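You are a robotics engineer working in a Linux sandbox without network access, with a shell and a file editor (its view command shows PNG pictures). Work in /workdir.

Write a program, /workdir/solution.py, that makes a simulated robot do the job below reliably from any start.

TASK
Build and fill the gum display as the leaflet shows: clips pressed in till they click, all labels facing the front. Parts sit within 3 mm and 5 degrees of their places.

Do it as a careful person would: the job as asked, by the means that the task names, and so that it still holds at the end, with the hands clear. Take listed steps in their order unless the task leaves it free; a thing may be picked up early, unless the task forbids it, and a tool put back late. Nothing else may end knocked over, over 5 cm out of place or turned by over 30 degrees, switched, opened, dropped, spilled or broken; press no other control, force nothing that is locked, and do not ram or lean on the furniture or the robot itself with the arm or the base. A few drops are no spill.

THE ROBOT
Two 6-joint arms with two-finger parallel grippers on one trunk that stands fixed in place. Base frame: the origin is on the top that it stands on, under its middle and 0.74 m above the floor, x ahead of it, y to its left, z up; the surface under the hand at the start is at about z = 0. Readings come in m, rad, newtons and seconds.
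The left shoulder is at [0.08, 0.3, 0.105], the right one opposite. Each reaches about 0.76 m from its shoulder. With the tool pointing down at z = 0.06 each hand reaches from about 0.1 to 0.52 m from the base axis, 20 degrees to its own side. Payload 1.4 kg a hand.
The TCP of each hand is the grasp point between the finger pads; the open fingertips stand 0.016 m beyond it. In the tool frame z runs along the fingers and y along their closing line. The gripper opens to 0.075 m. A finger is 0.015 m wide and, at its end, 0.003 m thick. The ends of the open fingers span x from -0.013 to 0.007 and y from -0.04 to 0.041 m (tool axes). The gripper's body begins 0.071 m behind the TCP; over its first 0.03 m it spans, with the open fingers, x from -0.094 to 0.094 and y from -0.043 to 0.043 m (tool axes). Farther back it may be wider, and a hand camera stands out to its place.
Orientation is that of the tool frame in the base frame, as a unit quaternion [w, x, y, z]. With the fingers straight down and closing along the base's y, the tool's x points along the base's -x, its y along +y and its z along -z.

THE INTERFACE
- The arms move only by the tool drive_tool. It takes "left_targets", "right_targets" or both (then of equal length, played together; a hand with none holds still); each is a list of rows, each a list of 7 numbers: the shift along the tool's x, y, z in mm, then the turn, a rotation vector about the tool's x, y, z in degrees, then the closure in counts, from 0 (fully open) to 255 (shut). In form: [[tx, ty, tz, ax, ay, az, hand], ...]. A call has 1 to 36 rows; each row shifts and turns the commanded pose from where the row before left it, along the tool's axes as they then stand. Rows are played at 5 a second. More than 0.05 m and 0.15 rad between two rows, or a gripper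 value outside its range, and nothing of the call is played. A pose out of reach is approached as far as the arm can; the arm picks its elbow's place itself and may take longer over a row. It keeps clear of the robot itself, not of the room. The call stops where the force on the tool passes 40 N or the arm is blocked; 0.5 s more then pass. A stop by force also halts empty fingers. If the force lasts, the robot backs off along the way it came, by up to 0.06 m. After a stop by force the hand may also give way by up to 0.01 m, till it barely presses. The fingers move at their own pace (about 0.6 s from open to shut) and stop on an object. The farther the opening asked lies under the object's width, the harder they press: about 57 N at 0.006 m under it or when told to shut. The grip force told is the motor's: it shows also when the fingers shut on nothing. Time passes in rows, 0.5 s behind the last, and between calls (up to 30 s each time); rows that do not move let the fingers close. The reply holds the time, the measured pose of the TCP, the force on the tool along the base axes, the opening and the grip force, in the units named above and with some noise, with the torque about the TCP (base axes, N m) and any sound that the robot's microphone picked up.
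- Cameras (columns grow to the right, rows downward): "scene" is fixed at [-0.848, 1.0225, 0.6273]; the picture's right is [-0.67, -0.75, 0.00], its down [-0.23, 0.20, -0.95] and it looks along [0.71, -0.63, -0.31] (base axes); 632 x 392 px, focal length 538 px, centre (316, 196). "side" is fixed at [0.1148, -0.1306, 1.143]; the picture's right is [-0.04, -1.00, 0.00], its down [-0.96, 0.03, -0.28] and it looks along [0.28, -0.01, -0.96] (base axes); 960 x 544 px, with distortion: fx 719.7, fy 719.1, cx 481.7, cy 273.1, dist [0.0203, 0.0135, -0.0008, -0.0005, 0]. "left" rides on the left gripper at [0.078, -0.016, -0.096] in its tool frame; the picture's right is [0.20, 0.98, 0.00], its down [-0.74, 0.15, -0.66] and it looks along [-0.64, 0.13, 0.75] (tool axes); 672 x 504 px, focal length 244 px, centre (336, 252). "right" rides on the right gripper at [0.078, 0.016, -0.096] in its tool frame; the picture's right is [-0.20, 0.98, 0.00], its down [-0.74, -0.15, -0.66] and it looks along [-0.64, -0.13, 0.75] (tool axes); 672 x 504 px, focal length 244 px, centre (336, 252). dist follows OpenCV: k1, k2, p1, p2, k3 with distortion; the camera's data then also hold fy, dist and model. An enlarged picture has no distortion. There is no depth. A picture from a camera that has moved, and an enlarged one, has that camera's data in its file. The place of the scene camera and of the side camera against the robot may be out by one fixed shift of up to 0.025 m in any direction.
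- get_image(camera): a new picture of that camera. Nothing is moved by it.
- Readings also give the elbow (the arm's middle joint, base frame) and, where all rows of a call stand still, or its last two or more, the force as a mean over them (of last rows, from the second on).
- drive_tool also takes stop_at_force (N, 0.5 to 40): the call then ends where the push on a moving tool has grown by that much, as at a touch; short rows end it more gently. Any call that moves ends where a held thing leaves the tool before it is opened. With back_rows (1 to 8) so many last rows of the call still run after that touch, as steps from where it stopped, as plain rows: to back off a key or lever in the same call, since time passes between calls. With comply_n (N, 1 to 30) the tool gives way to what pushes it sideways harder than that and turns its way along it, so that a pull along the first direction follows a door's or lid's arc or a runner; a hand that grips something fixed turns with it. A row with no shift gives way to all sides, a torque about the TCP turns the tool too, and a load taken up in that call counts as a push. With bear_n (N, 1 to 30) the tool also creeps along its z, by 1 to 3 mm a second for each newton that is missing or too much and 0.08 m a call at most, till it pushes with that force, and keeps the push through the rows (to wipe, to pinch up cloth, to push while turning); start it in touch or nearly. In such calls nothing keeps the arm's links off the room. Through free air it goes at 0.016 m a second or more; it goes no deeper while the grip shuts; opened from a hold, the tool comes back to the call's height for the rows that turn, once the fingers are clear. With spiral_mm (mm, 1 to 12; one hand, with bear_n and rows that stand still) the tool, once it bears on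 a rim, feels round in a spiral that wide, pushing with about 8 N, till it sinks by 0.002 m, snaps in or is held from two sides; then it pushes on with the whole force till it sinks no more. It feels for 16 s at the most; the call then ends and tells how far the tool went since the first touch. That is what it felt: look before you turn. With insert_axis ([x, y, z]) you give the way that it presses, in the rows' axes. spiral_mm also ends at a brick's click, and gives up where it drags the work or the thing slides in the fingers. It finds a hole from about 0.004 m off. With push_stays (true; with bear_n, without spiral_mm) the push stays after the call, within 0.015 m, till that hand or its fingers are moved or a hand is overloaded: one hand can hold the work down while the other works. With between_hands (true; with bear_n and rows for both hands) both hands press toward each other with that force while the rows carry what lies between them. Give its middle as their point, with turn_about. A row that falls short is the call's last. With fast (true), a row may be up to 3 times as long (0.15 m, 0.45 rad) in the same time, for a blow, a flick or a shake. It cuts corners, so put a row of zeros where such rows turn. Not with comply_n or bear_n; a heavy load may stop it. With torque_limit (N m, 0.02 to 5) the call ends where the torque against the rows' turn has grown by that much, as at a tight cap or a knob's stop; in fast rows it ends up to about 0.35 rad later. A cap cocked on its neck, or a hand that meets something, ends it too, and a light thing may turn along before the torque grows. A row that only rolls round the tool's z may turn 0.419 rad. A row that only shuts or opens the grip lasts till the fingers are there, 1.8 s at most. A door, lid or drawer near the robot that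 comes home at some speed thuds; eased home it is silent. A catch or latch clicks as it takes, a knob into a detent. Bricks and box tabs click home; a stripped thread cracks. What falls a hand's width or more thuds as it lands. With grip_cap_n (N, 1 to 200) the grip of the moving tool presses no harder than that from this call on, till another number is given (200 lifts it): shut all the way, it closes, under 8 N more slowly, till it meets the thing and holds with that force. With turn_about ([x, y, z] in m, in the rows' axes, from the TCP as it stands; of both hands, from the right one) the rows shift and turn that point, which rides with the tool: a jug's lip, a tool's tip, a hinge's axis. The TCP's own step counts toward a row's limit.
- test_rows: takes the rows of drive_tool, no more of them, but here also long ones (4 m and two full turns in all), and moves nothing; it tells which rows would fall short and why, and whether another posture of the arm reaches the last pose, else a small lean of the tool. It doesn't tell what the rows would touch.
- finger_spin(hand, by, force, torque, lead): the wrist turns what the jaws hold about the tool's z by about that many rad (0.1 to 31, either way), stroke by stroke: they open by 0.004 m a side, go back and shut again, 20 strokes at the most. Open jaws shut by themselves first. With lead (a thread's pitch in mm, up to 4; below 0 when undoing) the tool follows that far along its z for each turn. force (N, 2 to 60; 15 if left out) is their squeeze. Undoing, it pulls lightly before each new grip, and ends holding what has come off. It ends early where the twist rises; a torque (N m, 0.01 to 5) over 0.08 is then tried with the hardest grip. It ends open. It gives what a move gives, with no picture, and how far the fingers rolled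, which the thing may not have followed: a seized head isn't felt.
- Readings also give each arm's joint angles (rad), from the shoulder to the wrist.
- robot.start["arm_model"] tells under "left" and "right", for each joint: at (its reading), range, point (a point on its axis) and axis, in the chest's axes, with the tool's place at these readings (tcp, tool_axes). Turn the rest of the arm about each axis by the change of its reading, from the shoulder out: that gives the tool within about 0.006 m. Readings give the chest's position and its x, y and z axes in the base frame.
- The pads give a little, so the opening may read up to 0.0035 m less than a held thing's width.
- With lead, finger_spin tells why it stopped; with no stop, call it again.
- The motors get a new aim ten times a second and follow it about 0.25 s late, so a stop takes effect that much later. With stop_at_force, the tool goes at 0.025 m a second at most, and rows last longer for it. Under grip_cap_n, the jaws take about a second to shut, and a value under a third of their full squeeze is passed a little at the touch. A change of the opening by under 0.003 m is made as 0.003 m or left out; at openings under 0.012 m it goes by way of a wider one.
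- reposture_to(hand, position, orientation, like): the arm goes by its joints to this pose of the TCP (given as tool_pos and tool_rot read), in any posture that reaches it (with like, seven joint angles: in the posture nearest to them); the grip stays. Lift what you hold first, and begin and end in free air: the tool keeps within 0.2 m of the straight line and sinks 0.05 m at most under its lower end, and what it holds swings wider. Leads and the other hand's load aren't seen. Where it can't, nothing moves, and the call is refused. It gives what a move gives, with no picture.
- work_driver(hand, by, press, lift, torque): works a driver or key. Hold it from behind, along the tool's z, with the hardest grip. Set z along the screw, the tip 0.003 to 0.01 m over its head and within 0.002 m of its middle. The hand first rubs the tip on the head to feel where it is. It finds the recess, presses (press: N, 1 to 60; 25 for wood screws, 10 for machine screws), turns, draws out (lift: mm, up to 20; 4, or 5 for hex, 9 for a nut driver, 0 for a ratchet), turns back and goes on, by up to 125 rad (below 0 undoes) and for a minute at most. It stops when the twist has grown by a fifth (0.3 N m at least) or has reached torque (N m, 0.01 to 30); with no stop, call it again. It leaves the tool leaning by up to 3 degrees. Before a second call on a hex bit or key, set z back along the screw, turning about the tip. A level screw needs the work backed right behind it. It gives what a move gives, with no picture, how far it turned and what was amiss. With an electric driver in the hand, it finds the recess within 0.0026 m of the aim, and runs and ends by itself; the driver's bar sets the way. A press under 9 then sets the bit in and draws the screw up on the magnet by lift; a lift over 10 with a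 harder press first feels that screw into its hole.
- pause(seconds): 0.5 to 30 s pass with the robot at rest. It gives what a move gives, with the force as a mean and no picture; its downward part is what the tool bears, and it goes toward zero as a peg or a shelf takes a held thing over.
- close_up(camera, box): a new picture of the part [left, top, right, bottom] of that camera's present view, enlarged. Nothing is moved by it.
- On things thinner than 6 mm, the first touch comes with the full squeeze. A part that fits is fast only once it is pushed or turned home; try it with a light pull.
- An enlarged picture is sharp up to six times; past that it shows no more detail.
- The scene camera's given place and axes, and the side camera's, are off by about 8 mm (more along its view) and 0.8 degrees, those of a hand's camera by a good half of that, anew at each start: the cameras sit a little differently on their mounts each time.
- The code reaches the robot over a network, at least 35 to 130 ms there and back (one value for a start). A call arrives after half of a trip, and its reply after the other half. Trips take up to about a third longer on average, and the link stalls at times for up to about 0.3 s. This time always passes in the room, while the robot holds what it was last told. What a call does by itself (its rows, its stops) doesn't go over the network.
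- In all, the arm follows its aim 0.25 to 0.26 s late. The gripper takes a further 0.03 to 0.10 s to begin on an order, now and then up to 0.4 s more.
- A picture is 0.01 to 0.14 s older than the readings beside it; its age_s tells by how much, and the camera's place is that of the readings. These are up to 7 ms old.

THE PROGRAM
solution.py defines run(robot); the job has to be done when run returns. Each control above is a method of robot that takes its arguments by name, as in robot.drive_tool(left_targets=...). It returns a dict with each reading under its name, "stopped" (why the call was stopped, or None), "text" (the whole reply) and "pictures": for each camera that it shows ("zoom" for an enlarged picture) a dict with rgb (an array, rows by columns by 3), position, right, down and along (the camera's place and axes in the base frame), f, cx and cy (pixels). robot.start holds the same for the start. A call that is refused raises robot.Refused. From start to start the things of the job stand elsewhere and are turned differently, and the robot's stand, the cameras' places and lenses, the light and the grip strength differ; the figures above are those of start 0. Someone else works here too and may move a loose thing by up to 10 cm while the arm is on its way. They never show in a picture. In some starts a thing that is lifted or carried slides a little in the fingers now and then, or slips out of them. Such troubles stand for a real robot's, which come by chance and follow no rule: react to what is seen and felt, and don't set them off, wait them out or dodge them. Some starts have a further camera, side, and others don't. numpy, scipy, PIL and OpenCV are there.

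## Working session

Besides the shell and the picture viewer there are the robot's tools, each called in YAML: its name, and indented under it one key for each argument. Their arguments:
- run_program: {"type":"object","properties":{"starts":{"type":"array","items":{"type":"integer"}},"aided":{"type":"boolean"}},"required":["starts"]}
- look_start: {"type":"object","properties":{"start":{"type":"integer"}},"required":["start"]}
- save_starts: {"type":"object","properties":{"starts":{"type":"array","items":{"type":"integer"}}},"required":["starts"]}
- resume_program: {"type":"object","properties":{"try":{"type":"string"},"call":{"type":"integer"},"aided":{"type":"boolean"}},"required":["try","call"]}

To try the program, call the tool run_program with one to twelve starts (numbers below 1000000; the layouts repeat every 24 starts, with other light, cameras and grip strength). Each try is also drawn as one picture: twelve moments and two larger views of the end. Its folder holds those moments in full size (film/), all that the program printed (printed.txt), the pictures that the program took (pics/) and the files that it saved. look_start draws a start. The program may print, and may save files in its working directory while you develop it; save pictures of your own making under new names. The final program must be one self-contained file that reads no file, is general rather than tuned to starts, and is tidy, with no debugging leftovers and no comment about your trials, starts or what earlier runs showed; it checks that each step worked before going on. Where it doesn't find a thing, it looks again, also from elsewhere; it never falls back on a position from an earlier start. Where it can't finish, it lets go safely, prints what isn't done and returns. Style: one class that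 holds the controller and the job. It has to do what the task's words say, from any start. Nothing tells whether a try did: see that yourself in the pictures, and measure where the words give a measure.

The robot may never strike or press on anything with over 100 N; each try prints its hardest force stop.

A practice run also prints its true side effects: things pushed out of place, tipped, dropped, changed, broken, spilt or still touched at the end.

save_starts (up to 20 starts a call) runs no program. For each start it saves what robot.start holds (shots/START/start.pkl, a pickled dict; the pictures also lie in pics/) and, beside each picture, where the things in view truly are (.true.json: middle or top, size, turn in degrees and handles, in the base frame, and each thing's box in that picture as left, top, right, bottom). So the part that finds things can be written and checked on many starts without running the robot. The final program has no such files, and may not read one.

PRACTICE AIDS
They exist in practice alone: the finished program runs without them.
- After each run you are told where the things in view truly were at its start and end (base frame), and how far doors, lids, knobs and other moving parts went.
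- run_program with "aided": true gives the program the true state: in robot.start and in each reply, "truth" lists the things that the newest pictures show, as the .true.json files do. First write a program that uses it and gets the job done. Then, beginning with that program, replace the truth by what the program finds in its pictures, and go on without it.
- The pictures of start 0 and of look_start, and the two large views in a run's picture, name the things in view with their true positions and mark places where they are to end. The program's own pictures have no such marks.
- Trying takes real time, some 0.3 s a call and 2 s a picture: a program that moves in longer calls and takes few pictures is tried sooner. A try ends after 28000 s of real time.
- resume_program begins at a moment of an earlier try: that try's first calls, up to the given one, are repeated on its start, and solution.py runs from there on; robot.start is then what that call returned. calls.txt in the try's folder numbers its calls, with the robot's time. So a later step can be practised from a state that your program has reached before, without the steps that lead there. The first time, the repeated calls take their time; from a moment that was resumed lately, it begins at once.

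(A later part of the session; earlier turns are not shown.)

run_program:
  starts: [24,27,34,35,36,38,39,40,42,43,44,46]
  aided: true

```text
start 24: the program ran to its end; ended at 1662 s after 1197 calls; force stops 0; side effects: none; picture: runs/026_start24/film.png
truly, at the start (base frame, m): display base middle [0.434, -0.169, 0.019], turned -76.0 degrees; mint gum pot middle [0.428, -0.362, 0.038], turned -100.0 degrees; mint gum pot middle [0.33, -0.359, 0.038], turned 28.0 degrees; strawberry gum pot middle [0.18, -0.268, 0.038], turned -176.0 degrees; strawberry gum pot middle [0.64, -0.39, 0.038], turned 76.0 degrees; lemon gum pot middle [0.516, -0.637, 0.038], turned -28.0 degrees; lemon gum pot middle [0.493, -0.428, 0.038], turned -91.0 degrees; header sign middle [0.428, -0.541, 0.089], turned -173.0 degrees; lane divider middle [0.381, -0.003, 0.02], turned -83.0 degrees; lane divider middle [0.293, 0.087, 0.02], turned -83.0 degrees; lane divider middle [0.254, 0.359, 0.005], turned 113.0 degrees; lane divider middle [0.471, 0.106, 0.005], turned -139.0 degrees; front rail middle [0.409, 0.254, 0.013], turned 18.0 degrees; pusher middle [0.153, -0.065, 0.012], turned -103.0 degrees; mint price ticket middle [0.419, -0.467, 0.004], turned -167.0 degrees; pusher middle [0.232, 0.023, 0.012], turned 86.0 degrees
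truly, at the end (base frame, m): display base middle [0.434, -0.169, 0.019], turned -76.0 degrees; mint gum pot middle [0.437, -0.099, 0.052], turned -76.0 degrees; mint gum pot middle [0.388, -0.112, 0.052], turned 104.0 degrees; strawberry gum pot middle [0.404, -0.176, 0.052], turned 105.0 degrees; strawberry gum pot middle [0.454, -0.164, 0.052], turned 105.0 degrees; lemon gum pot middle [0.421, -0.24, 0.052], turned -76.0 degrees; lemon gum pot middle [0.471, -0.229, 0.052], turned -76.0 degrees; header sign middle [0.523, -0.146, 0.101], turned -75.0 degrees; lane divider middle [0.419, -0.07, 0.029], turned -75.0 degrees; lane divider middle [0.435, -0.134, 0.029], turned -76.0 degrees; lane divider middle [0.468, -0.262, 0.029], turned 104.0 degrees; lane divider middle [0.452, -0.198, 0.029], turned 104.0 degrees; front rail middle [0.374, -0.184, 0.022], turned 104.0 degrees; pusher middle [0.491, -0.154, 0.038], turned -76.0 degrees; mint price ticket middle [0.33, -0.127, 0.025], turned -75.0 degrees; pusher middle [0.508, -0.218, 0.038], turned -76.0 degrees
The display is built and filled.

start 27: the program ran to its end; ended at 1934 s after 1413 calls; force stops 3, the hardest at 50 N; side effects: none; picture: runs/026_start27/film.png
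truly, at the start (base frame, m): display base middle [0.41, -0.138, 0.019], turned -100.0 degrees; mint gum pot middle [0.404, -0.408, 0.038], turned 83.0 degrees; mint gum pot middle [0.312, -0.443, 0.038], turned -135.0 degrees; strawberry gum pot middle [0.14, -0.416, 0.038], turned -144.0 degrees; strawberry gum pot middle [0.495, -0.454, 0.038], turned 49.0 degrees; lemon gum pot middle [0.154, -0.6, 0.038], turned -68.0 degrees; lemon gum pot middle [0.037, -0.487, 0.038], turned 0.0 degrees; header sign middle [0.285, -0.539, 0.089], turned 172.0 degrees; lane divider middle [0.163, -0.074, 0.005], turned 108.0 degrees; lane divider middle [0.36, 0.38, 0.005], turned -79.0 degrees; lane divider middle [0.288, 0.305, 0.005], turned -97.0 degrees; lane divider middle [0.275, 0.195, 0.005], turned -176.0 degrees; front rail middle [0.44, 0.2, 0.005], turned 83.0 degrees; pusher middle [0.431, 0.039, 0.012], turned 123.0 degrees; mint price ticket middle [0.392, -0.629, 0.004], turned 36.0 degrees; pusher middle [0.25, 0.046, 0.012], turned -39.0 degrees
truly, at the end (base frame, m): display base middle [0.41, -0.138, 0.019], turned -100.0 degrees; mint gum pot middle [0.442, -0.077, 0.052], turned 80.0 degrees; mint gum pot middle [0.391, -0.067, 0.052], turned -100.0 degrees; strawberry gum pot middle [0.381, -0.133, 0.052], turned 80.0 degrees; strawberry gum pot middle [0.43, -0.141, 0.052], turned 80.0 degrees; lemon gum pot middle [0.369, -0.198, 0.052], turned -100.0 degrees; lemon gum pot middle [0.419, -0.205, 0.052], turned 80.0 degrees; header sign middle [0.501, -0.154, 0.101], turned -100.0 degrees; lane divider middle [0.415, -0.172, 0.029], turned 80.0 degrees; lane divider middle [0.437, -0.042, 0.029], turned 80.0 degrees; lane divider middle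 [0.403, -0.237, 0.029], turned 80.0 degrees; lane divider middle [0.426, -0.107, 0.029], turned 80.0 degrees; front rail middle [0.349, -0.127, 0.022], turned 80.0 degrees; pusher middle [0.457, -0.213, 0.038], turned -100.0 degrees; mint price ticket middle [0.333, -0.057, 0.025], turned -100.0 degrees; pusher middle [0.48, -0.083, 0.038], turned -100.0 degrees
The display is built and filled.

start 34: the program ran to its end; ended at 1498 s after 1115 calls; force stops 4, the hardest at 75 N; side effects: none; picture: runs/026_start34/film.png
truly, at the start (base frame, m): display base middle [0.328, -0.134, 0.019], turned 5.0 degrees; mint gum pot middle [0.442, -0.316, 0.038], turned 3.0 degrees; mint gum pot middle [0.354, -0.3, 0.038], turned -27.0 degrees; strawberry gum pot middle [0.156, -0.296, 0.038], turned 162.0 degrees; strawberry gum pot middle [0.52, -0.341, 0.038], turned -57.0 degrees; lemon gum pot middle [0.257, -0.488, 0.038], turned -58.0 degrees; lemon gum pot middle [0.565, -0.556, 0.038], turned 79.0 degrees; header sign middle [0.408, -0.55, 0.089], turned -175.0 degrees; lane divider middle [0.318, 0.046, 0.005], turned 50.0 degrees; lane divider middle [0.508, 0.222, 0.005], turned 73.0 degrees; lane divider middle [0.284, 0.171, 0.02], turned -82.0 degrees; lane divider middle [0.192, 0.065, 0.005], turned 157.0 degrees; front rail middle [0.269, 0.322, 0.005], turned 25.0 degrees; pusher middle [0.487, 0.112, 0.012], turned -152.0 degrees; mint price ticket middle [0.507, -0.42, 0.004], turned -57.0 degrees; pusher middle [0.494, -0.136, 0.012], turned -101.0 degrees
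truly, at the end (base frame, m): display base middle [0.328, -0.134, 0.019], turned 5.0 degrees; mint gum pot middle [0.265, -0.17, 0.052], turned 6.0 degrees; mint gum pot middle [0.263, -0.119, 0.052], turned 5.0 degrees; strawberry gum pot middle [0.156, -0.296, 0.038], turned 162.0 degrees; strawberry gum pot middle [0.327, -0.114, 0.052], turned 5.0 degrees; lemon gum pot middle [0.392, -0.109, 0.052], turned 6.0 degrees; lemon gum pot middle [0.396, -0.159, 0.052], turned -174.0 degrees; header sign middle [0.409, -0.55, 0.089], turned -175.0 degrees; lane divider middle [0.36, -0.121, 0.029], turned -175.0 degrees; lane divider middle [0.426, -0.116, 0.029], turned -175.0 degrees; lane divider middle [0.229, -0.132, 0.029], turned 5.0 degrees; lane divider middle [0.295, -0.126, 0.029], turned -175.0 degrees; front rail middle [0.333, -0.195, 0.022], turned 5.0 degrees; pusher middle [0.324, -0.075, 0.038], turned 5.0 degrees; mint price ticket middle [0.27, -0.229, 0.025], turned 5.0 degrees; pusher middle [0.389, -0.069, 0.038], turned 5.0 degrees
Not done: strawberry pot, sign (the right arm was stopped: row 2 (row 2: the arm would meet the robot's body; short by 0.01 m and 0.0 rad)).

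start 35: the program ran to its end; ended at 1553 s after 1192 calls; force stops 0; side effects: none; picture: runs/026_start35/film.png
truly, at the start (base frame, m): display base middle [0.38, -0.093, 0.019], turned -76.0 degrees; mint gum pot middle [0.535, -0.576, 0.038], turned -39.0 degrees; mint gum pot middle [0.42, -0.288, 0.038], turned -134.0 degrees; strawberry gum pot middle [0.31, -0.423, 0.038], turned -81.0 degrees; strawberry gum pot middle [0.123, -0.206, 0.038], turned 19.0 degrees; lemon gum pot middle [0.391, -0.43, 0.038], turned -73.0 degrees; lemon gum pot middle [0.3, -0.337, 0.038], turned -44.0 degrees; header sign middle [0.452, -0.508, 0.089], turned -166.0 degrees; lane divider middle [0.12, 0.171, 0.005], turned 135.0 degrees; lane divider middle [0.421, 0.096, 0.005], turned -88.0 degrees; lane divider middle [0.185, -0.043, 0.005], turned -179.0 degrees; lane divider middle [0.332, 0.267, 0.005], turned -82.0 degrees; front rail middle [0.235, 0.365, 0.005], turned -131.0 degrees; pusher middle [0.501, 0.232, 0.012], turned 2.0 degrees; mint price ticket middle [0.53, -0.317, 0.004], turned 18.0 degrees; pusher middle [0.105, 0.053, 0.012], turned 171.0 degrees
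truly, at the end (base frame, m): display base middle [0.38, -0.093, 0.019], turned -76.0 degrees; mint gum pot middle [0.335, -0.036, 0.052], turned -76.0 degrees; mint gum pot middle [0.383, -0.026, 0.052], turned -77.0 degrees; strawberry gum pot middle [0.399, -0.088, 0.052], turned -75.0 degrees; strawberry gum pot middle [0.35, -0.101, 0.052], turned -76.0 degrees; lemon gum pot middle [0.366, -0.165, 0.052], turned -76.0 degrees; lemon gum pot middle [0.415, -0.152, 0.052], turned -76.0 degrees; header sign middle [0.469, -0.071, 0.101], turned -76.0 degrees; lane divider middle [0.381, -0.059, 0.029], turned 104.0 degrees; lane divider middle [0.414, -0.187, 0.029], turned 104.0 degrees; lane divider middle [0.365, 0.005, 0.029], turned -76.0 degrees; lane divider middle [0.397, -0.123, 0.029], turned 104.0 degrees; front rail middle [0.32, -0.108, 0.022], turned 104.0 degrees; pusher middle [0.453, -0.143, 0.038], turned -76.0 degrees; mint price ticket middle [0.276, -0.051, 0.025], turned -75.0 degrees; pusher middle [0.437, -0.079, 0.038], turned -76.0 degrees
The display is built and filled.

start 36: the program ran to its end; ended at 1396 s after 1046 calls; force stops 0; side effects: none; picture: runs/026_start36/film.png
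truly, at the start (base frame, m): display base middle [0.272, -0.192, 0.019], turned -1.0 degrees; mint gum pot middle [0.099, -0.438, 0.038], turned 48.0 degrees; mint gum pot middle [0.272, -0.365, 0.038], turned -42.0 degrees; strawberry gum pot middle [0.463, -0.513, 0.038], turned 20.0 degrees; strawberry gum pot middle [0.313, -0.458, 0.038], turned 10.0 degrees; lemon gum pot middle [0.474, -0.29, 0.038], turned 142.0 degrees; lemon gum pot middle [0.476, -0.407, 0.038], turned -109.0 degrees; header sign middle [0.335, -0.622, 0.089], turned -180.0 degrees; lane divider middle [0.191, -0.02, 0.005], turned 102.0 degrees; lane divider middle [0.158, 0.103, 0.005], turned 5.0 degrees; lane divider middle [0.262, 0.248, 0.005], turned 166.0 degrees; lane divider middle [0.434, 0.277, 0.005], turned -170.0 degrees; front rail middle [0.449, 0.133, 0.005], turned -7.0 degrees; pusher middle [0.334, 0.007, 0.012], turned 79.0 degrees; mint price ticket middle [0.211, -0.713, 0.004], turned -10.0 degrees; pusher middle [0.507, -0.155, 0.012], turned 95.0 degrees
truly, at the end (base frame, m): display base middle [0.272, -0.192, 0.019], turned -1.0 degrees; mint gum pot middle [0.205, -0.221, 0.052], turned -2.0 degrees; mint gum pot middle [0.206, -0.171, 0.052], turned -1.0 degrees; strawberry gum pot middle [0.271, -0.224, 0.052], turned -2.0 degrees; strawberry gum pot middle [0.273, -0.172, 0.052], turned 179.0 degrees; lemon gum pot middle [0.338, -0.173, 0.052], turned 179.0 degrees; lemon gum pot middle [0.336, -0.224, 0.052], turned 179.0 degrees; header sign middle [0.274, -0.1, 0.101], turned -1.0 degrees; lane divider middle [0.305, -0.183, 0.029], turned 179.0 degrees; lane divider middle [0.371, -0.185, 0.029], turned 178.0 degrees; lane divider middle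 [0.173, -0.18, 0.029], turned 179.0 degrees; lane divider middle [0.239, -0.181, 0.029], turned 179.0 degrees; front rail middle [0.27, -0.254, 0.022], turned -1.0 degrees; pusher middle [0.207, -0.132, 0.038], turned -2.0 degrees; mint price ticket middle [0.204, -0.281, 0.025], turned -1.0 degrees; pusher middle [0.339, -0.135, 0.038], turned -1.0 degrees
The display is built and filled.

start 38: the program ran to its end; ended at 1682 s after 1222 calls; force stops 3, the hardest at 56 N; side effects: none; picture: runs/026_start38/film.png
truly, at the start (base frame, m): display base middle [0.371, -0.141, 0.019], turned -91.0 degrees; mint gum pot middle [0.495, -0.613, 0.038], turned 98.0 degrees; mint gum pot middle [0.152, -0.56, 0.038], turned -175.0 degrees; strawberry gum pot middle [0.385, -0.309, 0.038], turned -157.0 degrees; strawberry gum pot middle [0.156, -0.23, 0.038], turned -49.0 degrees; lemon gum pot middle [0.191, -0.396, 0.038], turned 11.0 degrees; lemon gum pot middle [0.504, -0.521, 0.038], turned 97.0 degrees; header sign middle [0.329, -0.561, 0.089], turned 179.0 degrees; lane divider middle [0.367, 0.119, 0.005], turned 79.0 degrees; lane divider middle [0.164, 0.246, 0.005], turned 171.0 degrees; lane divider middle [0.559, 0.037, 0.005], turned 14.0 degrees; lane divider middle [0.134, -0.008, 0.005], turned 116.0 degrees; front rail middle [0.41, 0.204, 0.005], turned -170.0 degrees; pusher middle [0.102, -0.131, 0.012], turned 65.0 degrees; mint price ticket middle [0.39, -0.428, 0.004], turned -180.0 degrees; pusher middle [0.409, 0.299, 0.012], turned -21.0 degrees
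truly, at the end (base frame, m): display base middle [0.371, -0.141, 0.019], turned -91.0 degrees; mint gum pot middle [0.343, -0.074, 0.052], turned 89.0 degrees; mint gum pot middle [0.392, -0.076, 0.052], turned -92.0 degrees; strawberry gum pot middle [0.34, -0.142, 0.052], turned -92.0 degrees; strawberry gum pot middle [0.391, -0.142, 0.052], turned -91.0 degrees; lemon gum pot middle [0.39, -0.207, 0.052], turned 89.0 degrees; lemon gum pot middle [0.34, -0.207, 0.052], turned 88.0 degrees; header sign middle [0.463, -0.144, 0.101], turned -92.0 degrees; lane divider middle [0.38, -0.175, 0.029], turned 89.0 degrees; lane divider middle [0.382, -0.109, 0.029], turned 89.0 degrees; lane divider middle [0.379, -0.241, 0.029], turned 88.0 degrees; lane divider middle [0.383, -0.043, 0.029], turned 88.0 degrees; front rail middle [0.309, -0.14, 0.022], turned 89.0 degrees; pusher middle [0.428, -0.209, 0.038], turned -92.0 degrees; mint price ticket middle [0.283, -0.073, 0.025], turned -91.0 degrees; pusher middle [0.43, -0.143, 0.038], turned -92.0 degrees
The display is built and filled.

start 39: the program ran to its end; ended at 1560 s after 1169 calls; force stops 0; side effects: none; picture: runs/026_start39/film.png
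truly, at the start (base frame, m): display base middle [0.414, -0.185, 0.019], turned -88.0 degrees; mint gum pot middle [0.449, -0.446, 0.038], turned 27.0 degrees; mint gum pot middle [0.358, -0.445, 0.038], turned 173.0 degrees; strawberry gum pot middle [0.526, -0.518, 0.038], turned -71.0 degrees; strawberry gum pot middle [0.252, -0.341, 0.038], turned -115.0 degrees; lemon gum pot middle [0.374, -0.69, 0.038], turned -103.0 degrees; lemon gum pot middle [0.176, -0.403, 0.038], turned -4.0 degrees; header sign middle [0.422, -0.591, 0.089], turned -173.0 degrees; lane divider middle [0.152, -0.256, 0.005], turned -164.0 degrees; lane divider middle [0.187, -0.079, 0.005], turned 69.0 degrees; lane divider middle [0.27, 0.079, 0.005], turned 60.0 degrees; lane divider middle [0.287, 0.264, 0.005], turned 169.0 degrees; front rail middle [0.43, 0.229, 0.005], turned 123.0 degrees; pusher middle [0.468, 0.033, 0.012], turned 162.0 degrees; mint price ticket middle [0.34, -0.528, 0.004], turned -23.0 degrees; pusher middle [0.395, 0.068, 0.012], turned 5.0 degrees
truly, at the end (base frame, m): display base middle [0.414, -0.185, 0.019], turned -88.0 degrees; mint gum pot middle [0.431, -0.119, 0.052], turned 91.0 degrees; mint gum pot middle [0.382, -0.12, 0.052], turned -88.0 degrees; strawberry gum pot middle [0.384, -0.186, 0.052], turned -88.0 degrees; strawberry gum pot middle [0.434, -0.184, 0.052], turned -88.0 degrees; lemon gum pot middle [0.386, -0.252, 0.052], turned -89.0 degrees; lemon gum pot middle [0.436, -0.25, 0.052], turned 92.0 degrees; header sign middle [0.506, -0.183, 0.101], turned -88.0 degrees; lane divider middle [0.427, -0.284, 0.029], turned 92.0 degrees; lane divider middle [0.423, -0.152, 0.029], turned 92.0 degrees; lane divider middle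 [0.425, -0.218, 0.029], turned 92.0 degrees; lane divider middle [0.421, -0.086, 0.029], turned 92.0 degrees; front rail middle [0.352, -0.187, 0.022], turned -88.0 degrees; pusher middle [0.475, -0.249, 0.038], turned -88.0 degrees; mint price ticket middle [0.322, -0.122, 0.025], turned -88.0 degrees; pusher middle [0.471, -0.117, 0.038], turned -88.0 degrees
The display is built and filled.

start 40: the program ran to its end; ended at 1439 s after 1080 calls; force stops 0; side effects: none; picture: runs/026_start40/film.png
truly, at the start (base frame, m): display base middle [0.387, -0.084, 0.019], turned -98.0 degrees; mint gum pot middle [0.347, -0.299, 0.038], turned -98.0 degrees; mint gum pot middle [0.342, -0.413, 0.038], turned 179.0 degrees; strawberry gum pot middle [0.202, -0.546, 0.038], turned -175.0 degrees; strawberry gum pot middle [0.499, -0.333, 0.038], turned -169.0 degrees; lemon gum pot middle [0.069, -0.156, 0.038], turned 150.0 degrees; lemon gum pot middle [0.484, -0.583, 0.038], turned 143.0 degrees; header sign middle [0.348, -0.499, 0.089], turned -180.0 degrees; lane divider middle [0.136, 0.03, 0.005], turned -129.0 degrees; lane divider middle [0.381, 0.128, 0.005], turned 75.0 degrees; lane divider middle [0.137, -0.093, 0.005], turned 83.0 degrees; lane divider middle [0.136, 0.184, 0.005], turned 123.0 degrees; front rail middle [0.333, 0.309, 0.005], turned 179.0 degrees; pusher middle [0.437, 0.22, 0.012], turned 131.0 degrees; mint price ticket middle [0.185, -0.193, 0.004], turned -179.0 degrees; pusher middle [0.16, 0.348, 0.012], turned -75.0 degrees
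truly, at the end (base frame, m): display base middle [0.387, -0.084, 0.019], turned -98.0 degrees; mint gum pot middle [0.416, -0.02, 0.052], turned -98.0 degrees; mint gum pot middle [0.365, -0.015, 0.052], turned -98.0 degrees; strawberry gum pot middle [0.357, -0.079, 0.052], turned -98.0 degrees; strawberry gum pot middle [0.406, -0.085, 0.052], turned -98.0 degrees; lemon gum pot middle [0.397, -0.152, 0.052], turned 83.0 degrees; lemon gum pot middle [0.347, -0.143, 0.052], turned 82.0 degrees; header sign middle [0.478, -0.096, 0.101], turned -98.0 degrees; lane divider middle [0.41, 0.013, 0.029], turned -98.0 degrees; lane divider middle [0.401, -0.052, 0.029], turned 82.0 degrees; lane divider middle [0.392, -0.118, 0.029], turned 82.0 degrees; lane divider middle [0.383, -0.183, 0.029], turned 82.0 degrees; front rail middle [0.325, -0.075, 0.022], turned 82.0 degrees; pusher middle [0.445, -0.092, 0.038], turned -98.0 degrees; mint price ticket middle [0.306, -0.006, 0.025], turned -98.0 degrees; pusher middle [0.436, -0.157, 0.038], turned -98.0 degrees
The display is built and filled.

start 42: the program ran to its end; ended at 1663 s after 1276 calls; force stops 0; side effects: none; picture: runs/026_start42/film.png
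truly, at the start (base frame, m): display base middle [0.404, -0.188, 0.019], turned -90.0 degrees; mint gum pot middle [0.398, -0.527, 0.038], turned 88.0 degrees; mint gum pot middle [0.192, -0.391, 0.038], turned 47.0 degrees; strawberry gum pot middle [0.432, -0.384, 0.038], turned -158.0 degrees; strawberry gum pot middle [0.658, -0.446, 0.038], turned 80.0 degrees; lemon gum pot middle [0.529, -0.441, 0.038], turned 147.0 degrees; lemon gum pot middle [0.346, -0.44, 0.038], turned 33.0 degrees; header sign middle [0.453, -0.609, 0.089], turned -173.0 degrees; lane divider middle [0.474, 0.163, 0.005], turned 8.0 degrees; lane divider middle [0.147, 0.172, 0.005], turned -106.0 degrees; lane divider middle [0.194, 0.009, 0.005], turned -161.0 degrees; lane divider middle [0.375, 0.065, 0.005], turned 102.0 degrees; front rail middle [0.36, 0.288, 0.005], turned -87.0 degrees; pusher middle [0.259, 0.131, 0.012], turned -172.0 degrees; mint price ticket middle [0.165, -0.484, 0.004], turned -70.0 degrees; pusher middle [0.27, 0.036, 0.012], turned 148.0 degrees
truly, at the end (base frame, m): display base middle [0.404, -0.188, 0.019], turned -90.0 degrees; mint gum pot middle [0.423, -0.122, 0.052], turned 91.0 degrees; mint gum pot middle [0.373, -0.123, 0.052], turned -89.0 degrees; strawberry gum pot middle [0.424, -0.187, 0.052], turned -90.0 degrees; strawberry gum pot middle [0.373, -0.188, 0.052], turned 90.0 degrees; lemon gum pot middle [0.374, -0.255, 0.052], turned 90.0 degrees; lemon gum pot middle [0.424, -0.254, 0.052], turned 91.0 degrees; header sign middle [0.495, -0.187, 0.101], turned -90.0 degrees; lane divider middle [0.414, -0.287, 0.029], turned 91.0 degrees; lane divider middle [0.413, -0.155, 0.029], turned 90.0 degrees; lane divider middle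 [0.413, -0.089, 0.029], turned -90.0 degrees; lane divider middle [0.414, -0.221, 0.029], turned 90.0 degrees; front rail middle [0.342, -0.189, 0.022], turned 90.0 degrees; pusher middle [0.462, -0.122, 0.038], turned -90.0 degrees; mint price ticket middle [0.313, -0.123, 0.025], turned -89.0 degrees; pusher middle [0.463, -0.188, 0.038], turned -90.0 degrees
The display is built and filled.

start 43: the program ran to its end; ended at 1344 s after 1024 calls; force stops 0; side effects: none; picture: runs/026_start43/film.png
truly, at the start (base frame, m): display base middle [0.361, -0.145, 0.019], turned -83.0 degrees; mint gum pot middle [0.353, -0.416, 0.038], turned -150.0 degrees; mint gum pot middle [0.097, -0.457, 0.038], turned 88.0 degrees; strawberry gum pot middle [0.132, -0.177, 0.038], turned 79.0 degrees; strawberry gum pot middle [0.455, -0.333, 0.038], turned -28.0 degrees; lemon gum pot middle [0.215, -0.489, 0.038], turned 54.0 degrees; lemon gum pot middle [0.214, -0.35, 0.038], turned 7.0 degrees; header sign middle [0.377, -0.536, 0.089], turned -171.0 degrees; lane divider middle [0.263, 0.076, 0.005], turned -52.0 degrees; lane divider middle [0.205, -0.145, 0.005], turned -165.0 degrees; lane divider middle [0.117, 0.089, 0.005], turned 35.0 degrees; lane divider middle [0.27, 0.322, 0.005], turned -93.0 degrees; front rail middle [0.372, 0.23, 0.005], turned 0.0 degrees; pusher middle [0.411, 0.035, 0.012], turned -38.0 degrees; mint price ticket middle [0.368, -0.33, 0.004], turned 5.0 degrees; pusher middle [0.159, 0.207, 0.012], turned 105.0 degrees
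truly, at the end (base frame, m): display base middle [0.361, -0.145, 0.019], turned -83.0 degrees; mint gum pot middle [0.372, -0.078, 0.052], turned -83.0 degrees; mint gum pot middle [0.323, -0.084, 0.052], turned -83.0 degrees; strawberry gum pot middle [0.332, -0.148, 0.052], turned 97.0 degrees; strawberry gum pot middle [0.382, -0.142, 0.052], turned -83.0 degrees; lemon gum pot middle [0.388, -0.207, 0.052], turned 97.0 degrees; lemon gum pot middle [0.339, -0.214, 0.052], turned -83.0 degrees; header sign middle [0.452, -0.134, 0.101], turned -83.0 degrees; lane divider middle [0.375, -0.177, 0.029], turned 97.0 degrees; lane divider middle [0.367, -0.111, 0.029], turned 97.0 degrees; lane divider middle [0.383, -0.242, 0.029], turned 97.0 degrees; lane divider middle [0.359, -0.046, 0.029], turned 97.0 degrees; front rail middle [0.299, -0.153, 0.022], turned 97.0 degrees; pusher middle [0.412, -0.073, 0.038], turned -83.0 degrees; mint price ticket middle [0.264, -0.091, 0.025], turned -83.0 degrees; pusher middle [0.428, -0.204, 0.038], turned -83.0 degrees
The display is built and filled.

start 44: the program ran to its end; ended at 1467 s after 1116 calls; force stops 0; side effects: none; picture: runs/026_start44/film.png
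truly, at the start (base frame, m): display base middle [0.356, -0.214, 0.019], turned -81.0 degrees; mint gum pot middle [0.438, -0.405, 0.038], turned 124.0 degrees; mint gum pot middle [0.476, -0.488, 0.038], turned 3.0 degrees; strawberry gum pot middle [0.313, -0.524, 0.038], turned 175.0 degrees; strawberry gum pot middle [0.228, -0.515, 0.038], turned -113.0 degrees; lemon gum pot middle [0.29, -0.414, 0.038], turned -75.0 degrees; lemon gum pot middle [0.524, -0.693, 0.038], turned 137.0 degrees; header sign middle [0.412, -0.622, 0.089], turned -169.0 degrees; lane divider middle [0.401, -0.005, 0.005], turned -103.0 degrees; lane divider middle [0.169, -0.227, 0.005], turned 43.0 degrees; lane divider middle [0.087, -0.098, 0.005], turned 116.0 degrees; lane divider middle [0.282, 0.018, 0.006], turned -176.0 degrees; front rail middle [0.363, 0.234, 0.005], turned 26.0 degrees; pusher middle [0.238, 0.084, 0.012], turned 29.0 degrees; mint price ticket middle [0.154, -0.357, 0.004], turned -171.0 degrees; pusher middle [0.121, 0.103, 0.012], turned -54.0 degrees
truly, at the end (base frame, m): display base middle [0.356, -0.214, 0.019], turned -81.0 degrees; mint gum pot middle [0.365, -0.145, 0.052], turned 100.0 degrees; mint gum pot middle [0.315, -0.154, 0.052], turned 99.0 degrees; strawberry gum pot middle [0.376, -0.212, 0.052], turned -81.0 degrees; strawberry gum pot middle [0.326, -0.22, 0.052], turned -81.0 degrees; lemon gum pot middle [0.388, -0.276, 0.052], turned -82.0 degrees; lemon gum pot middle [0.337, -0.285, 0.052], turned 99.0 degrees; header sign middle [0.447, -0.2, 0.101], turned -81.0 degrees; lane divider middle [0.371, -0.245, 0.029], turned 100.0 degrees; lane divider middle [0.382, -0.311, 0.029], turned 100.0 degrees; lane divider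 middle [0.36, -0.18, 0.029], turned 99.0 degrees; lane divider middle [0.35, -0.115, 0.029], turned 99.0 degrees; front rail middle [0.295, -0.225, 0.022], turned 99.0 degrees; pusher middle [0.403, -0.14, 0.038], turned -81.0 degrees; mint price ticket middle [0.256, -0.164, 0.025], turned -80.0 degrees; pusher middle [0.414, -0.205, 0.038], turned -81.0 degrees
The display is built and filled.

start 46: the program ran to its end; ended at 1171 s after 817 calls; force stops 0; side effects: none; picture: runs/026_start46/film.png
truly, at the start (base frame, m): display base middle [0.419, -0.208, 0.019], turned -84.0 degrees; mint gum pot middle [0.527, -0.477, 0.038], turned -11.0 degrees; mint gum pot middle [0.477, -0.381, 0.038], turned -75.0 degrees; strawberry gum pot middle [0.353, -0.557, 0.038], turned -156.0 degrees; strawberry gum pot middle [0.351, -0.471, 0.038], turned 177.0 degrees; lemon gum pot middle [0.483, -0.716, 0.038], turned 176.0 degrees; lemon gum pot middle [0.3, -0.385, 0.038], turned 97.0 degrees; header sign middle [0.432, -0.627, 0.089], turned -174.0 degrees; lane divider middle [0.226, -0.174, 0.005], turned -139.0 degrees; lane divider middle [0.289, -0.037, 0.005], turned 64.0 degrees; lane divider middle [0.506, 0.132, 0.005], turned -174.0 degrees; lane divider middle [0.413, 0.047, 0.005], turned 41.0 degrees; front rail middle [0.316, 0.201, 0.005], turned -174.0 degrees; pusher middle [0.269, 0.14, 0.012], turned 104.0 degrees; mint price ticket middle [0.233, -0.577, 0.004], turned 14.0 degrees; pusher middle [0.417, -0.058, 0.012], turned 63.0 degrees
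truly, at the end (base frame, m): display base middle [0.419, -0.208, 0.019], turned -84.0 degrees; mint gum pot middle [0.527, -0.477, 0.038], turned -11.0 degrees; mint gum pot middle [0.477, -0.381, 0.038], turned -75.0 degrees; strawberry gum pot middle [0.353, -0.557, 0.038], turned -156.0 degrees; strawberry gum pot middle [0.351, -0.471, 0.038], turned 177.0 degrees; lemon gum pot middle [0.483, -0.716, 0.038], turned 176.0 degrees; lemon gum pot middle [0.3, -0.385, 0.038], turned 97.0 degrees; header sign middle [0.432, -0.627, 0.089], turned -174.0 degrees; lane divider middle [0.425, -0.175, 0.029], turned 96.0 degrees; lane divider middle [0.432, -0.24, 0.029], turned 96.0 degrees; lane divider middle [0.418, -0.109, 0.029], turned 96.0 degrees; lane divider middle [0.439, -0.306, 0.029], turned 96.0 degrees; front rail middle [0.357, -0.215, 0.022], turned 96.0 degrees; pusher middle [0.477, -0.202, 0.038], turned -84.0 degrees; mint price ticket middle [0.322, -0.153, 0.025], turned -84.0 degrees; pusher middle [0.47, -0.136, 0.038], turned -84.0 degrees
Not done: lemon ticket, mint pot, strawberry pot, lemon pot, mint pot, strawberry pot, lemon pot, sign (the right arm was stopped: row 2 (row 2: the arm would meet the robot's body; short by 0.01 m and 0.0 rad)).
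```

```bash
cd /workdir; python sm.py $(ls -dv runs/026_*) | cut -c1-420; for d in $(ls -dv runs/026_*); do echo $d; grep FINAL $d/log.txt | cut -c1-700; done
```

```text
24  di:R25 di:Rhh20 di:LR14 di:LR25 pu:LR20 pu:LR20 pu:LR20 ra:L_ ra:{415 rail 33}{415 rail 10}R.hh20 ti:RL14 ti:LRhhhh20 ti:RL_ ti:Rhhhh20 po:R.hhhh po:R.hh po:Rhh(.49) po:R.hhhh po:R po:R[917 right arm was stopped: row 1 (row 1: arm would m@let_go/slide/drive]{921 pot 145}{921 pot 31}{921 pot 8} po:Rh8,(.61)_ po:R(.56)(2.74) po:R.hh(.50) si:RL.hh(.68) END
27  di:LR14 di:LR20 di:LR20 di:LRhh25 pu:LR20 pu:LR20 pu:LRhh20 ra:LR.h10,20 ti:FR_ ti:{554 ticket 32}{554 ticket 10}LRhh20 ti:LRh10,14 ti:LR20 po:R(5.99)_ po:R.hh po:R.hhhh po:R.h8,(.60)_ po:R.hhhh po:Rh6, po:Rhhhh po:{1139 sign 68}R[1142 lemon pot is not where it should be@pick/grasp] po:R! po:R[1160 right row 19 (right hand): force on tool passed @grasp/travel/drive] po:R[1169 it found no way there; nothing moved 
34  di:R14 di:LR25 di:LR20 di:LR14 pu:LR20 pu:LR20 pu:RL20 ra:LR.hhNOCLICKhh20 ti:R_ ti:{468 ticket 38}{468 ticket 11}LRhh14 ti:RL_ ti:Rhh20 ti:RL_ ti:R20 po:Rhhhh(.64)_ po:Rhhhh(.50) po:R po:Rhhhh po:R po:R[900 right arm was stopped: row 2 (row 2: arm would m@settle/slide/drive] po:R! po:R[924 right arm was stopped: row 1 (row 1: arm would m@settle/slide/drive] po:R{933 sign 85}[937 right row 1 (right hand): force o
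35  di:RL14 di:LR20 di:LR20 di:{201 pot 73}LRhh14 pu:LR20 pu:LR20 pu:LR20 ra:LR.h12,14 ti:RL25 ti:RL20 ti:R_ ti:LR.h8,25 po:R po:R po:R po:R_ po:{853 pot 168}{853 pot 35}{853 pot 9}Rh10, po:R po:Rhhhh(.50)(.48)(.53) si:RL.hhh(1.52)_ si:L.hh(.46) END
36  di:LR14 di:LR20 di:LR20 di:LR14 pu:LR20 pu:LR20 pu:RL_ pu:{385 pusher 34}{385 pusher 13}R20 ra:LR.hh20 ti:RLR14 ti:RL_ ti:R20 ti:R{600 sign 46}L_ ti:R14 po:R po:R po:R po:R po:R.h6, po:R.h5, si:{907 sign 103}[908 sign is not where it was@pick/inspect] si:LOOKRLR.hh END
38  di:LRhh14 di:LR14 di:LR20 di:LR20 pu:LRhh20 pu:LRhh20 pu:LR20 ra:LR.hh14 ti:RL20 ti:RLhh25 ti:R[612 it found no way there; nothing moved anchor call@anchor/call/_answer][612 right arm was stopped: row 3 (row 3: arm would m@grasp/travel/drive] ti:RL_ ti:R20 po:R{684 sign 113}[690 right row 2 (right hand): force on tool passed i@settle/slide/drive] po:R[707 right row 7 (right hand): force on tool passed i@insert/tr
39  di:LR14 di:LR20 di:LRhh14 di:LRhh25 pu:LR20 pu:LR20 pu:L{383 pusher 89}[383 pusher is not where it should be@pick/grasp] pu:LR20 ra:LR.hh14 ti:FRLhh20 ti:RL_ ti:R20 ti:RL_ ti:R20 po:R po:Rhhhh(.49) po:R po:Rhh po:R po:R si:RL.hhh(1.15)_ si:L.hh(1.36)_ si:L.hh(1.41)_ si:L.hhhh END
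40  di:RL14 di:LRhh20 di:LR20 di:LR14 pu:LR20 pu:LR20 pu:LRhh25 ra:LR.hh20 ti:LR20 ti:RL20 ti:RLhh14 po:Rhh po:R po:Rhh po:Rhhhh(.49) po:{830 sign 39}Rh6, po:R{920 pot 213}.hh(.49)(.57)(.59) si:R{979 sign 54}.hh(1.13)_ si:R.hh(.47)(.64) END
42  di:LRhh25 di:LR20 di:LR20 di:LRhhhh14 pu:LR20 pu:LR20 pu:LR20 ra:LR.hh20 ti:RL14 ti:LR14 ti:LR14 po:R po:Rhh(.46) po:R.hhhh po:Rhh po:R_ po:{824 pot 33}{824 pot 10}R(.64)_ po:R.hhhh po:Rhhhh(.50)_ po:Rhh(.50) si:RL.hhh(1.26)_ si:L.hh(1.15)_ si:L.h6,(1.01)_ si:L.hh(.57) END
43  di:LR20 di:LR14 di:LR25 di:LR20 pu:LRhh20 pu:LR20 pu:LRhh20 ra:LR.hh20 ti:RLhh20 ti:LR20 ti:LRhh14 po:R.hh po:R po:Rhh po:R po:R{793 pot 65}{793 pot 69}[793 strawberry pot is not where it should be@pick/grasp]{797 pot 92} po:Rhh(.49) po:R(.51) si:RL.hh(1.30)_ si:L.hh(.55)(.72) END
44  di:LR14 di:LR20 di:LR20 di:LR14 pu:LR20 pu:LR20 pu:LR20 ra:LR.hh14 ti:RL14 ti:{489 pot 56}{489 pot 72}{490 pot 16}RL_ ti:Rhhhh20 ti:R_ ti:LR.h6,20 po:R po:R.hhhh po:R.hh po:R.hh po:R.hhhh po:{871 sign 34}R_ po:{890 pot 32}{890 pot 8}Rh6,(.67)(.60) po:R(.47) si:RL.hh(.63) END
46  di:LR20 di:LR14 di:LR[187 left arm was stopped: row 23 (row 23: arm can't @park/travel/drive] di:h6,20 di:LR14 pu:LRhhhh20 pu:LR20 pu:LR20 ra:LR.h6,14 ti:RL_ ti:{598 ticket 33}{598 ticket 10}R14 ti:RL_ ti:Rhh20 ti:R[715 right arm was stopped: row 2 (row 2: arm would m@settle/slide/drive] ti:R! ti:R! ti:R! ti:R! ti:R! ti:R! ti:R! ti:R! END
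runs/026_start24
1197 1662s FINAL di [-0.6 0.7 -0.3 -89.0 0.0] di [-0.6 0.7 -0.3 -90.0 0.0] di [0.4 0.5 -0.3 -90.0 0.0] di [0.5 0.5 -0.3 -90.0 0.0] pu [131.4 0.9 -0.3 0.0 0.0] pu [-0.8 -0.1 -0.3 0.0 0.0] pu [-0.6 0.9 -0.3 0.0 0.0] ra [0.0 0.2 -0.3 0.0 0.0] ti [0.1 -0.8 0.2 1.0 0.0] po [-1.2 0.1 0.2 0.0 0.0] po [-0.0 0.9 0.2 1.0 0.0] po [1.2 1.6 0.2 0.0 0.0] po [-0.4 -0.1 0.2 0.0 0.0] po [-0.5 -0.1 0.2 1.0 0.0] po [-0.3 1.0 0.2 0.0 0.0] si [-0.8 -0.1 2.0 1.0 0.0]
runs/026_start27
1413 1934s FINAL di [-0.1 0.2 -0.3 -90.0 0.0] di [0.4 0.3 -0.3 -90.0 0.0] di [0.8 0.4 -0.3 -90.0 0.0] di [0.3 0.3 -0.3 -90.0 0.0] pu [-0.3 0.4 -0.3 0.0 0.0] pu [-66.3 0.4 -0.3 0.0 0.0] pu [-0.3 0.3 -0.3 0.0 0.0] ra [-0.2 0.0 -0.3 0.0 0.0] ti [-0.4 0.1 0.2 0.0 0.0] po [0.4 1.2 0.2 0.0 0.0] po [-0.5 0.5 0.2 0.0 0.0] po [-1.6 0.7 0.2 0.0 0.0] po [-0.6 -0.3 0.2 0.0 0.0] po [0.1 1.3 0.2 0.0 0.0] po [0.2 0.8 0.2 0.0 0.0] si [-0.0 0.4 2.0 0.0 0.0]
runs/026_start34
1115 1498s FINAL di [0.6 -0.6 -0.3 -90.0 0.0] di [0.8 -0.8 -0.3 -90.0 0.0] di [0.2 -0.0 -0.3 -90.0 0.0] di [-0.6 -0.2 -0.3 -90.0 0.0] pu [132.4 0.4 -0.3 0.0 0.0] pu [1.2 0.1 -0.3 0.0 0.0] pu [0.4 0.4 -0.3 0.0 0.0] ra [-0.3 0.8 -0.3 0.0 0.0] ti [-0.1 0.4 0.2 0.0 0.0] po [2.6 0.9 0.2 0.0 0.0] po [0.7 0.3 0.2 0.0 0.0] po [-0.1 -0.4 0.2 1.0 0.0] po [0.1 0.4 0.2 1.0 0.0] po [0.7 50.8 0.2 0.0 0.0] po [-0.4 -0.1 0.2 1.0 0.0] si [44.4 -513.5 -10.0 180.0 0.0]
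runs/026_start35
1192 1552s FINAL di [-0.8 -0.3 -0.3 -90.0 0.0] di [-0.8 -0.3 -0.3 -90.0 0.0] di [-0.8 -0.2 -0.3 -90.0 0.0] di [0.2 -0.4 -0.3 -90.0 0.0] pu [66.2 -0.3 -0.3 0.0 0.0] pu [0.2 -0.3 -0.3 0.0 0.0] pu [0.2 -0.3 -0.3 0.0 0.0] ra [0.0 0.2 -0.3 0.0 0.0] ti [0.1 -0.8 0.2 1.0 0.0] po [1.7 -0.6 0.2 -1.0 0.0] po [-0.3 -0.1 0.2 1.0 0.0] po [-0.3 -0.1 0.2 0.0 0.0] po [-0.2 0.9 0.2 0.0 0.0] po [0.5 -0.3 0.2 0.0 0.0] po [0.5 -0.3 0.2 0.0 0.0] si [0.2 -0.3 2.0 0.0 0.0]
runs/026_start36
1046 1396s FINAL di [0.3 0.2 -0.3 -90.0 0.0] di [0.4 0.2 -0.3 -90.0 0.0] di [-0.4 0.2 -0.3 -90.0 0.0] di [-1.3 0.1 -0.3 89.0 0.0] pu [-0.0 -0.1 -0.3 -1.0 0.0] pu [66.0 -0.8 -0.3 0.0 0.0] pu [-0.0 -0.8 -0.3 0.0 0.0] ra [-0.9 -0.0 -0.3 0.0 0.0] ti [-0.4 -0.2 0.2 0.0 0.0] po [-0.4 0.1 0.2 0.0 0.0] po [0.7 0.3 0.2 0.0 0.0] po [-0.3 0.4 0.2 0.0 0.0] po [-0.5 0.6 0.2 -1.0 0.0] po [-0.4 -1.3 0.2 -1.0 0.0] po [-1.5 -0.1 0.2 0.0 0.0] si [0.4 0.0 2.0 0.0 0.0]
runs/026_start38
1222 1682s FINAL di [0.3 -0.8 -0.3 89.0 0.0] di [0.4 -0.8 -0.3 -90.0 0.0] di [-0.4 -0.8 -0.3 -90.0 0.0] di [-0.3 -0.8 -0.3 89.0 0.0] pu [67.0 0.0 -0.3 -1.0 0.0] pu [1.0 0.0 -0.3 -1.0 0.0] pu [1.0 -0.8 -0.3 -1.0 0.0] ra [0.1 -0.0 -0.3 0.0 0.0] ti [-0.5 0.8 0.2 0.0 0.0] po [0.6 0.1 0.2 -1.0 0.0] po [0.7 0.3 0.2 0.0 0.0] po [-0.3 0.4 0.2 0.0 0.0] po [-0.5 1.6 0.2 0.0 0.0] po [1.5 -0.2 0.2 -1.0 0.0] po [0.5 0.9 0.2 -1.0 0.0] si [1.4 0.0 2.0 -1.0 0.0]
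runs/026_start39
1169 1560s FINAL di [0.5 -0.3 -0.3 -90.0 0.0] di [0.1 -0.3 -0.3 -90.0 0.0] di [-0.2 -0.4 -0.3 -90.0 0.0] di [-0.5 -0.4 -0.3 -90.0 0.0] pu [0.0 0.3 -0.3 0.0 0.0] pu [-66.0 0.3 -0.3 0.0 0.0] pu [0.1 -0.3 -0.3 0.0 0.0] ra [-0.2 -0.0 -0.3 0.0 0.0] ti [-0.2 0.3 0.2 0.0 0.0] po [0.6 -0.5 0.2 -1.0 0.0] po [-0.3 0.3 0.2 0.0 0.0] po [-0.3 -0.0 0.2 0.0 0.0] po [-0.1 1.0 0.2 0.0 0.0] po [-0.0 0.7 0.2 0.0 0.0] po [-0.0 0.4 0.2 -1.0 0.0] si [1.2 0.0 2.0 0.0 0.0]
runs/026_start40
1080 1439s FINAL di [-0.7 0.3 -0.3 -90.0 0.0] di [-0.6 0.6 -0.3 -90.0 0.0] di [-0.3 0.0 -0.3 -90.0 0.0] di [-0.2 0.4 -0.3 -90.0 0.0] pu [131.5 -0.3 -0.3 0.0 0.0] pu [-0.1 -0.5 -0.3 0.0 0.0] pu [-0.5 -0.3 -0.3 0.0 0.0] ra [-0.3 -0.6 -0.3 0.0 0.0] ti [0.0 -1.1 0.2 0.0 0.0] po [-1.4 0.1 0.2 0.0 0.0] po [-1.7 -0.8 0.2 0.0 0.0] po [-0.1 -0.4 0.2 1.0 0.0] po [0.7 -0.6 0.2 0.0 0.0] po [-0.8 0.3 0.2 0.0 0.0] po [-2.0 -0.6 0.2 0.0 0.0] si [-0.8 -0.2 2.0 0.0 0.0]
runs/026_start42
1276 1663s FINAL di [-1.0 0.0 -0.3 -90.0 0.0] di [-1.0 0.0 -0.3 -90.0 0.0] di [-0.0 0.0 -0.3 -90.0 0.0] di [-0.0 0.0 -0.3 -89.0 0.0] pu [0.0 -1.0 -0.3 0.0 0.0] pu [0.0 0.0 -0.3 0.0 0.0] pu [-66.0 0.0 -0.3 0.0 0.0] ra [1.0 0.0 -0.3 0.0 0.0] ti [1.0 -1.0 0.2 1.0 0.0] po [0.0 -0.8 0.2 1.0 0.0] po [-1.0 0.2 0.2 0.0 0.0] po [0.0 0.2 0.2 1.0 0.0] po [1.0 -0.3 0.2 1.0 0.0] po [0.0 -0.3 0.2 0.0 0.0] po [1.0 0.7 0.2 0.0 0.0] si [-1.0 -1.0 2.0 0.0 0.0]
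runs/026_start43
1024 1344s FINAL di [0.1 -0.5 -0.3 -90.0 0.0] di [0.1 0.0 -0.3 -90.0 0.0] di [-0.0 -0.5 -0.3 -90.0 0.0] di [0.0 0.0 -0.3 -90.0 0.0] pu [0.8 0.4 -0.3 0.0 0.0] pu [66.7 0.3 -0.3 0.0 0.0] pu [0.7 0.3 -0.3 0.0 0.0] ra [0.4 -0.5 -0.3 0.0 0.0] ti [0.6 0.3 0.2 0.0 0.0] po [0.8 -0.7 0.2 0.0 0.0] po [-0.4 1.5 0.2 0.0 0.0] po [-1.2 -0.5 0.2 0.0 0.0] po [0.8 0.5 0.2 0.0 0.0] po [-0.6 1.6 0.2 0.0 0.0] po [-0.2 0.5 0.2 0.0 0.0] si [0.2 -0.3 2.0 0.0 0.0]
runs/026_start44
1116 1467s FINAL di [-0.4 -0.3 -0.3 -90.0 0.0] di [-0.7 -0.0 -0.3 -90.0 0.0] di [-0.0 0.0 -0.3 -89.0 0.0] di [0.5 -0.9 -0.3 -89.0 0.0] pu [0.3 -1.0 -0.3 0.0 0.0] pu [0.2 -0.3 -0.3 0.0 0.0] pu [-65.8 -0.3 -0.3 0.0 0.0] ra [1.3 0.0 -0.3 0.0 0.0] ti [1.0 -0.9 0.2 1.0 0.0] po [-0.7 -0.1 0.2 1.0 0.0] po [1.2 0.3 0.2 0.0 0.0] po [0.2 2.2 0.2 -1.0 0.0] po [0.3 -0.4 0.2 0.0 0.0] po [1.2 0.2 0.2 0.0 0.0] po [1.2 0.9 0.2 0.0 0.0] si [0.4 0.1 2.0 0.0 0.0]
runs/026_start46
817 1171s FINAL di [-0.6 -0.4 -0.3 -90.0 0.0] di [-0.6 -0.8 -0.3 -90.0 0.0] di [-0.4 -0.2 -0.3 -90.0 0.0] di [-0.4 -0.6 -0.3 -90.0 0.0] pu [-0.3 -0.8 -0.3 0.0 0.0] pu [0.1 -0.7 -0.3 0.0 0.0] pu [-132.3 -0.8 -0.3 0.0 0.0] ra [0.5 -0.4 -0.3 0.0 0.0] ti [1.2 -0.7 0.2 0.0 0.0] po [244.1 19.8 -13.8 9.0 0.0] po [254.5 -114.9 -13.8 81.0 0.0] po [97.6 -156.6 -13.8 1.0 0.0] po [244.1 70.3 -13.8 9.0 0.0] po [254.5 -64.4 -13.8 81.0 0.0] po [97.6 -106.1 -13.8 1.0 0.0] si [418.1 -122.9 -10.0 -90.0 2.0]
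```

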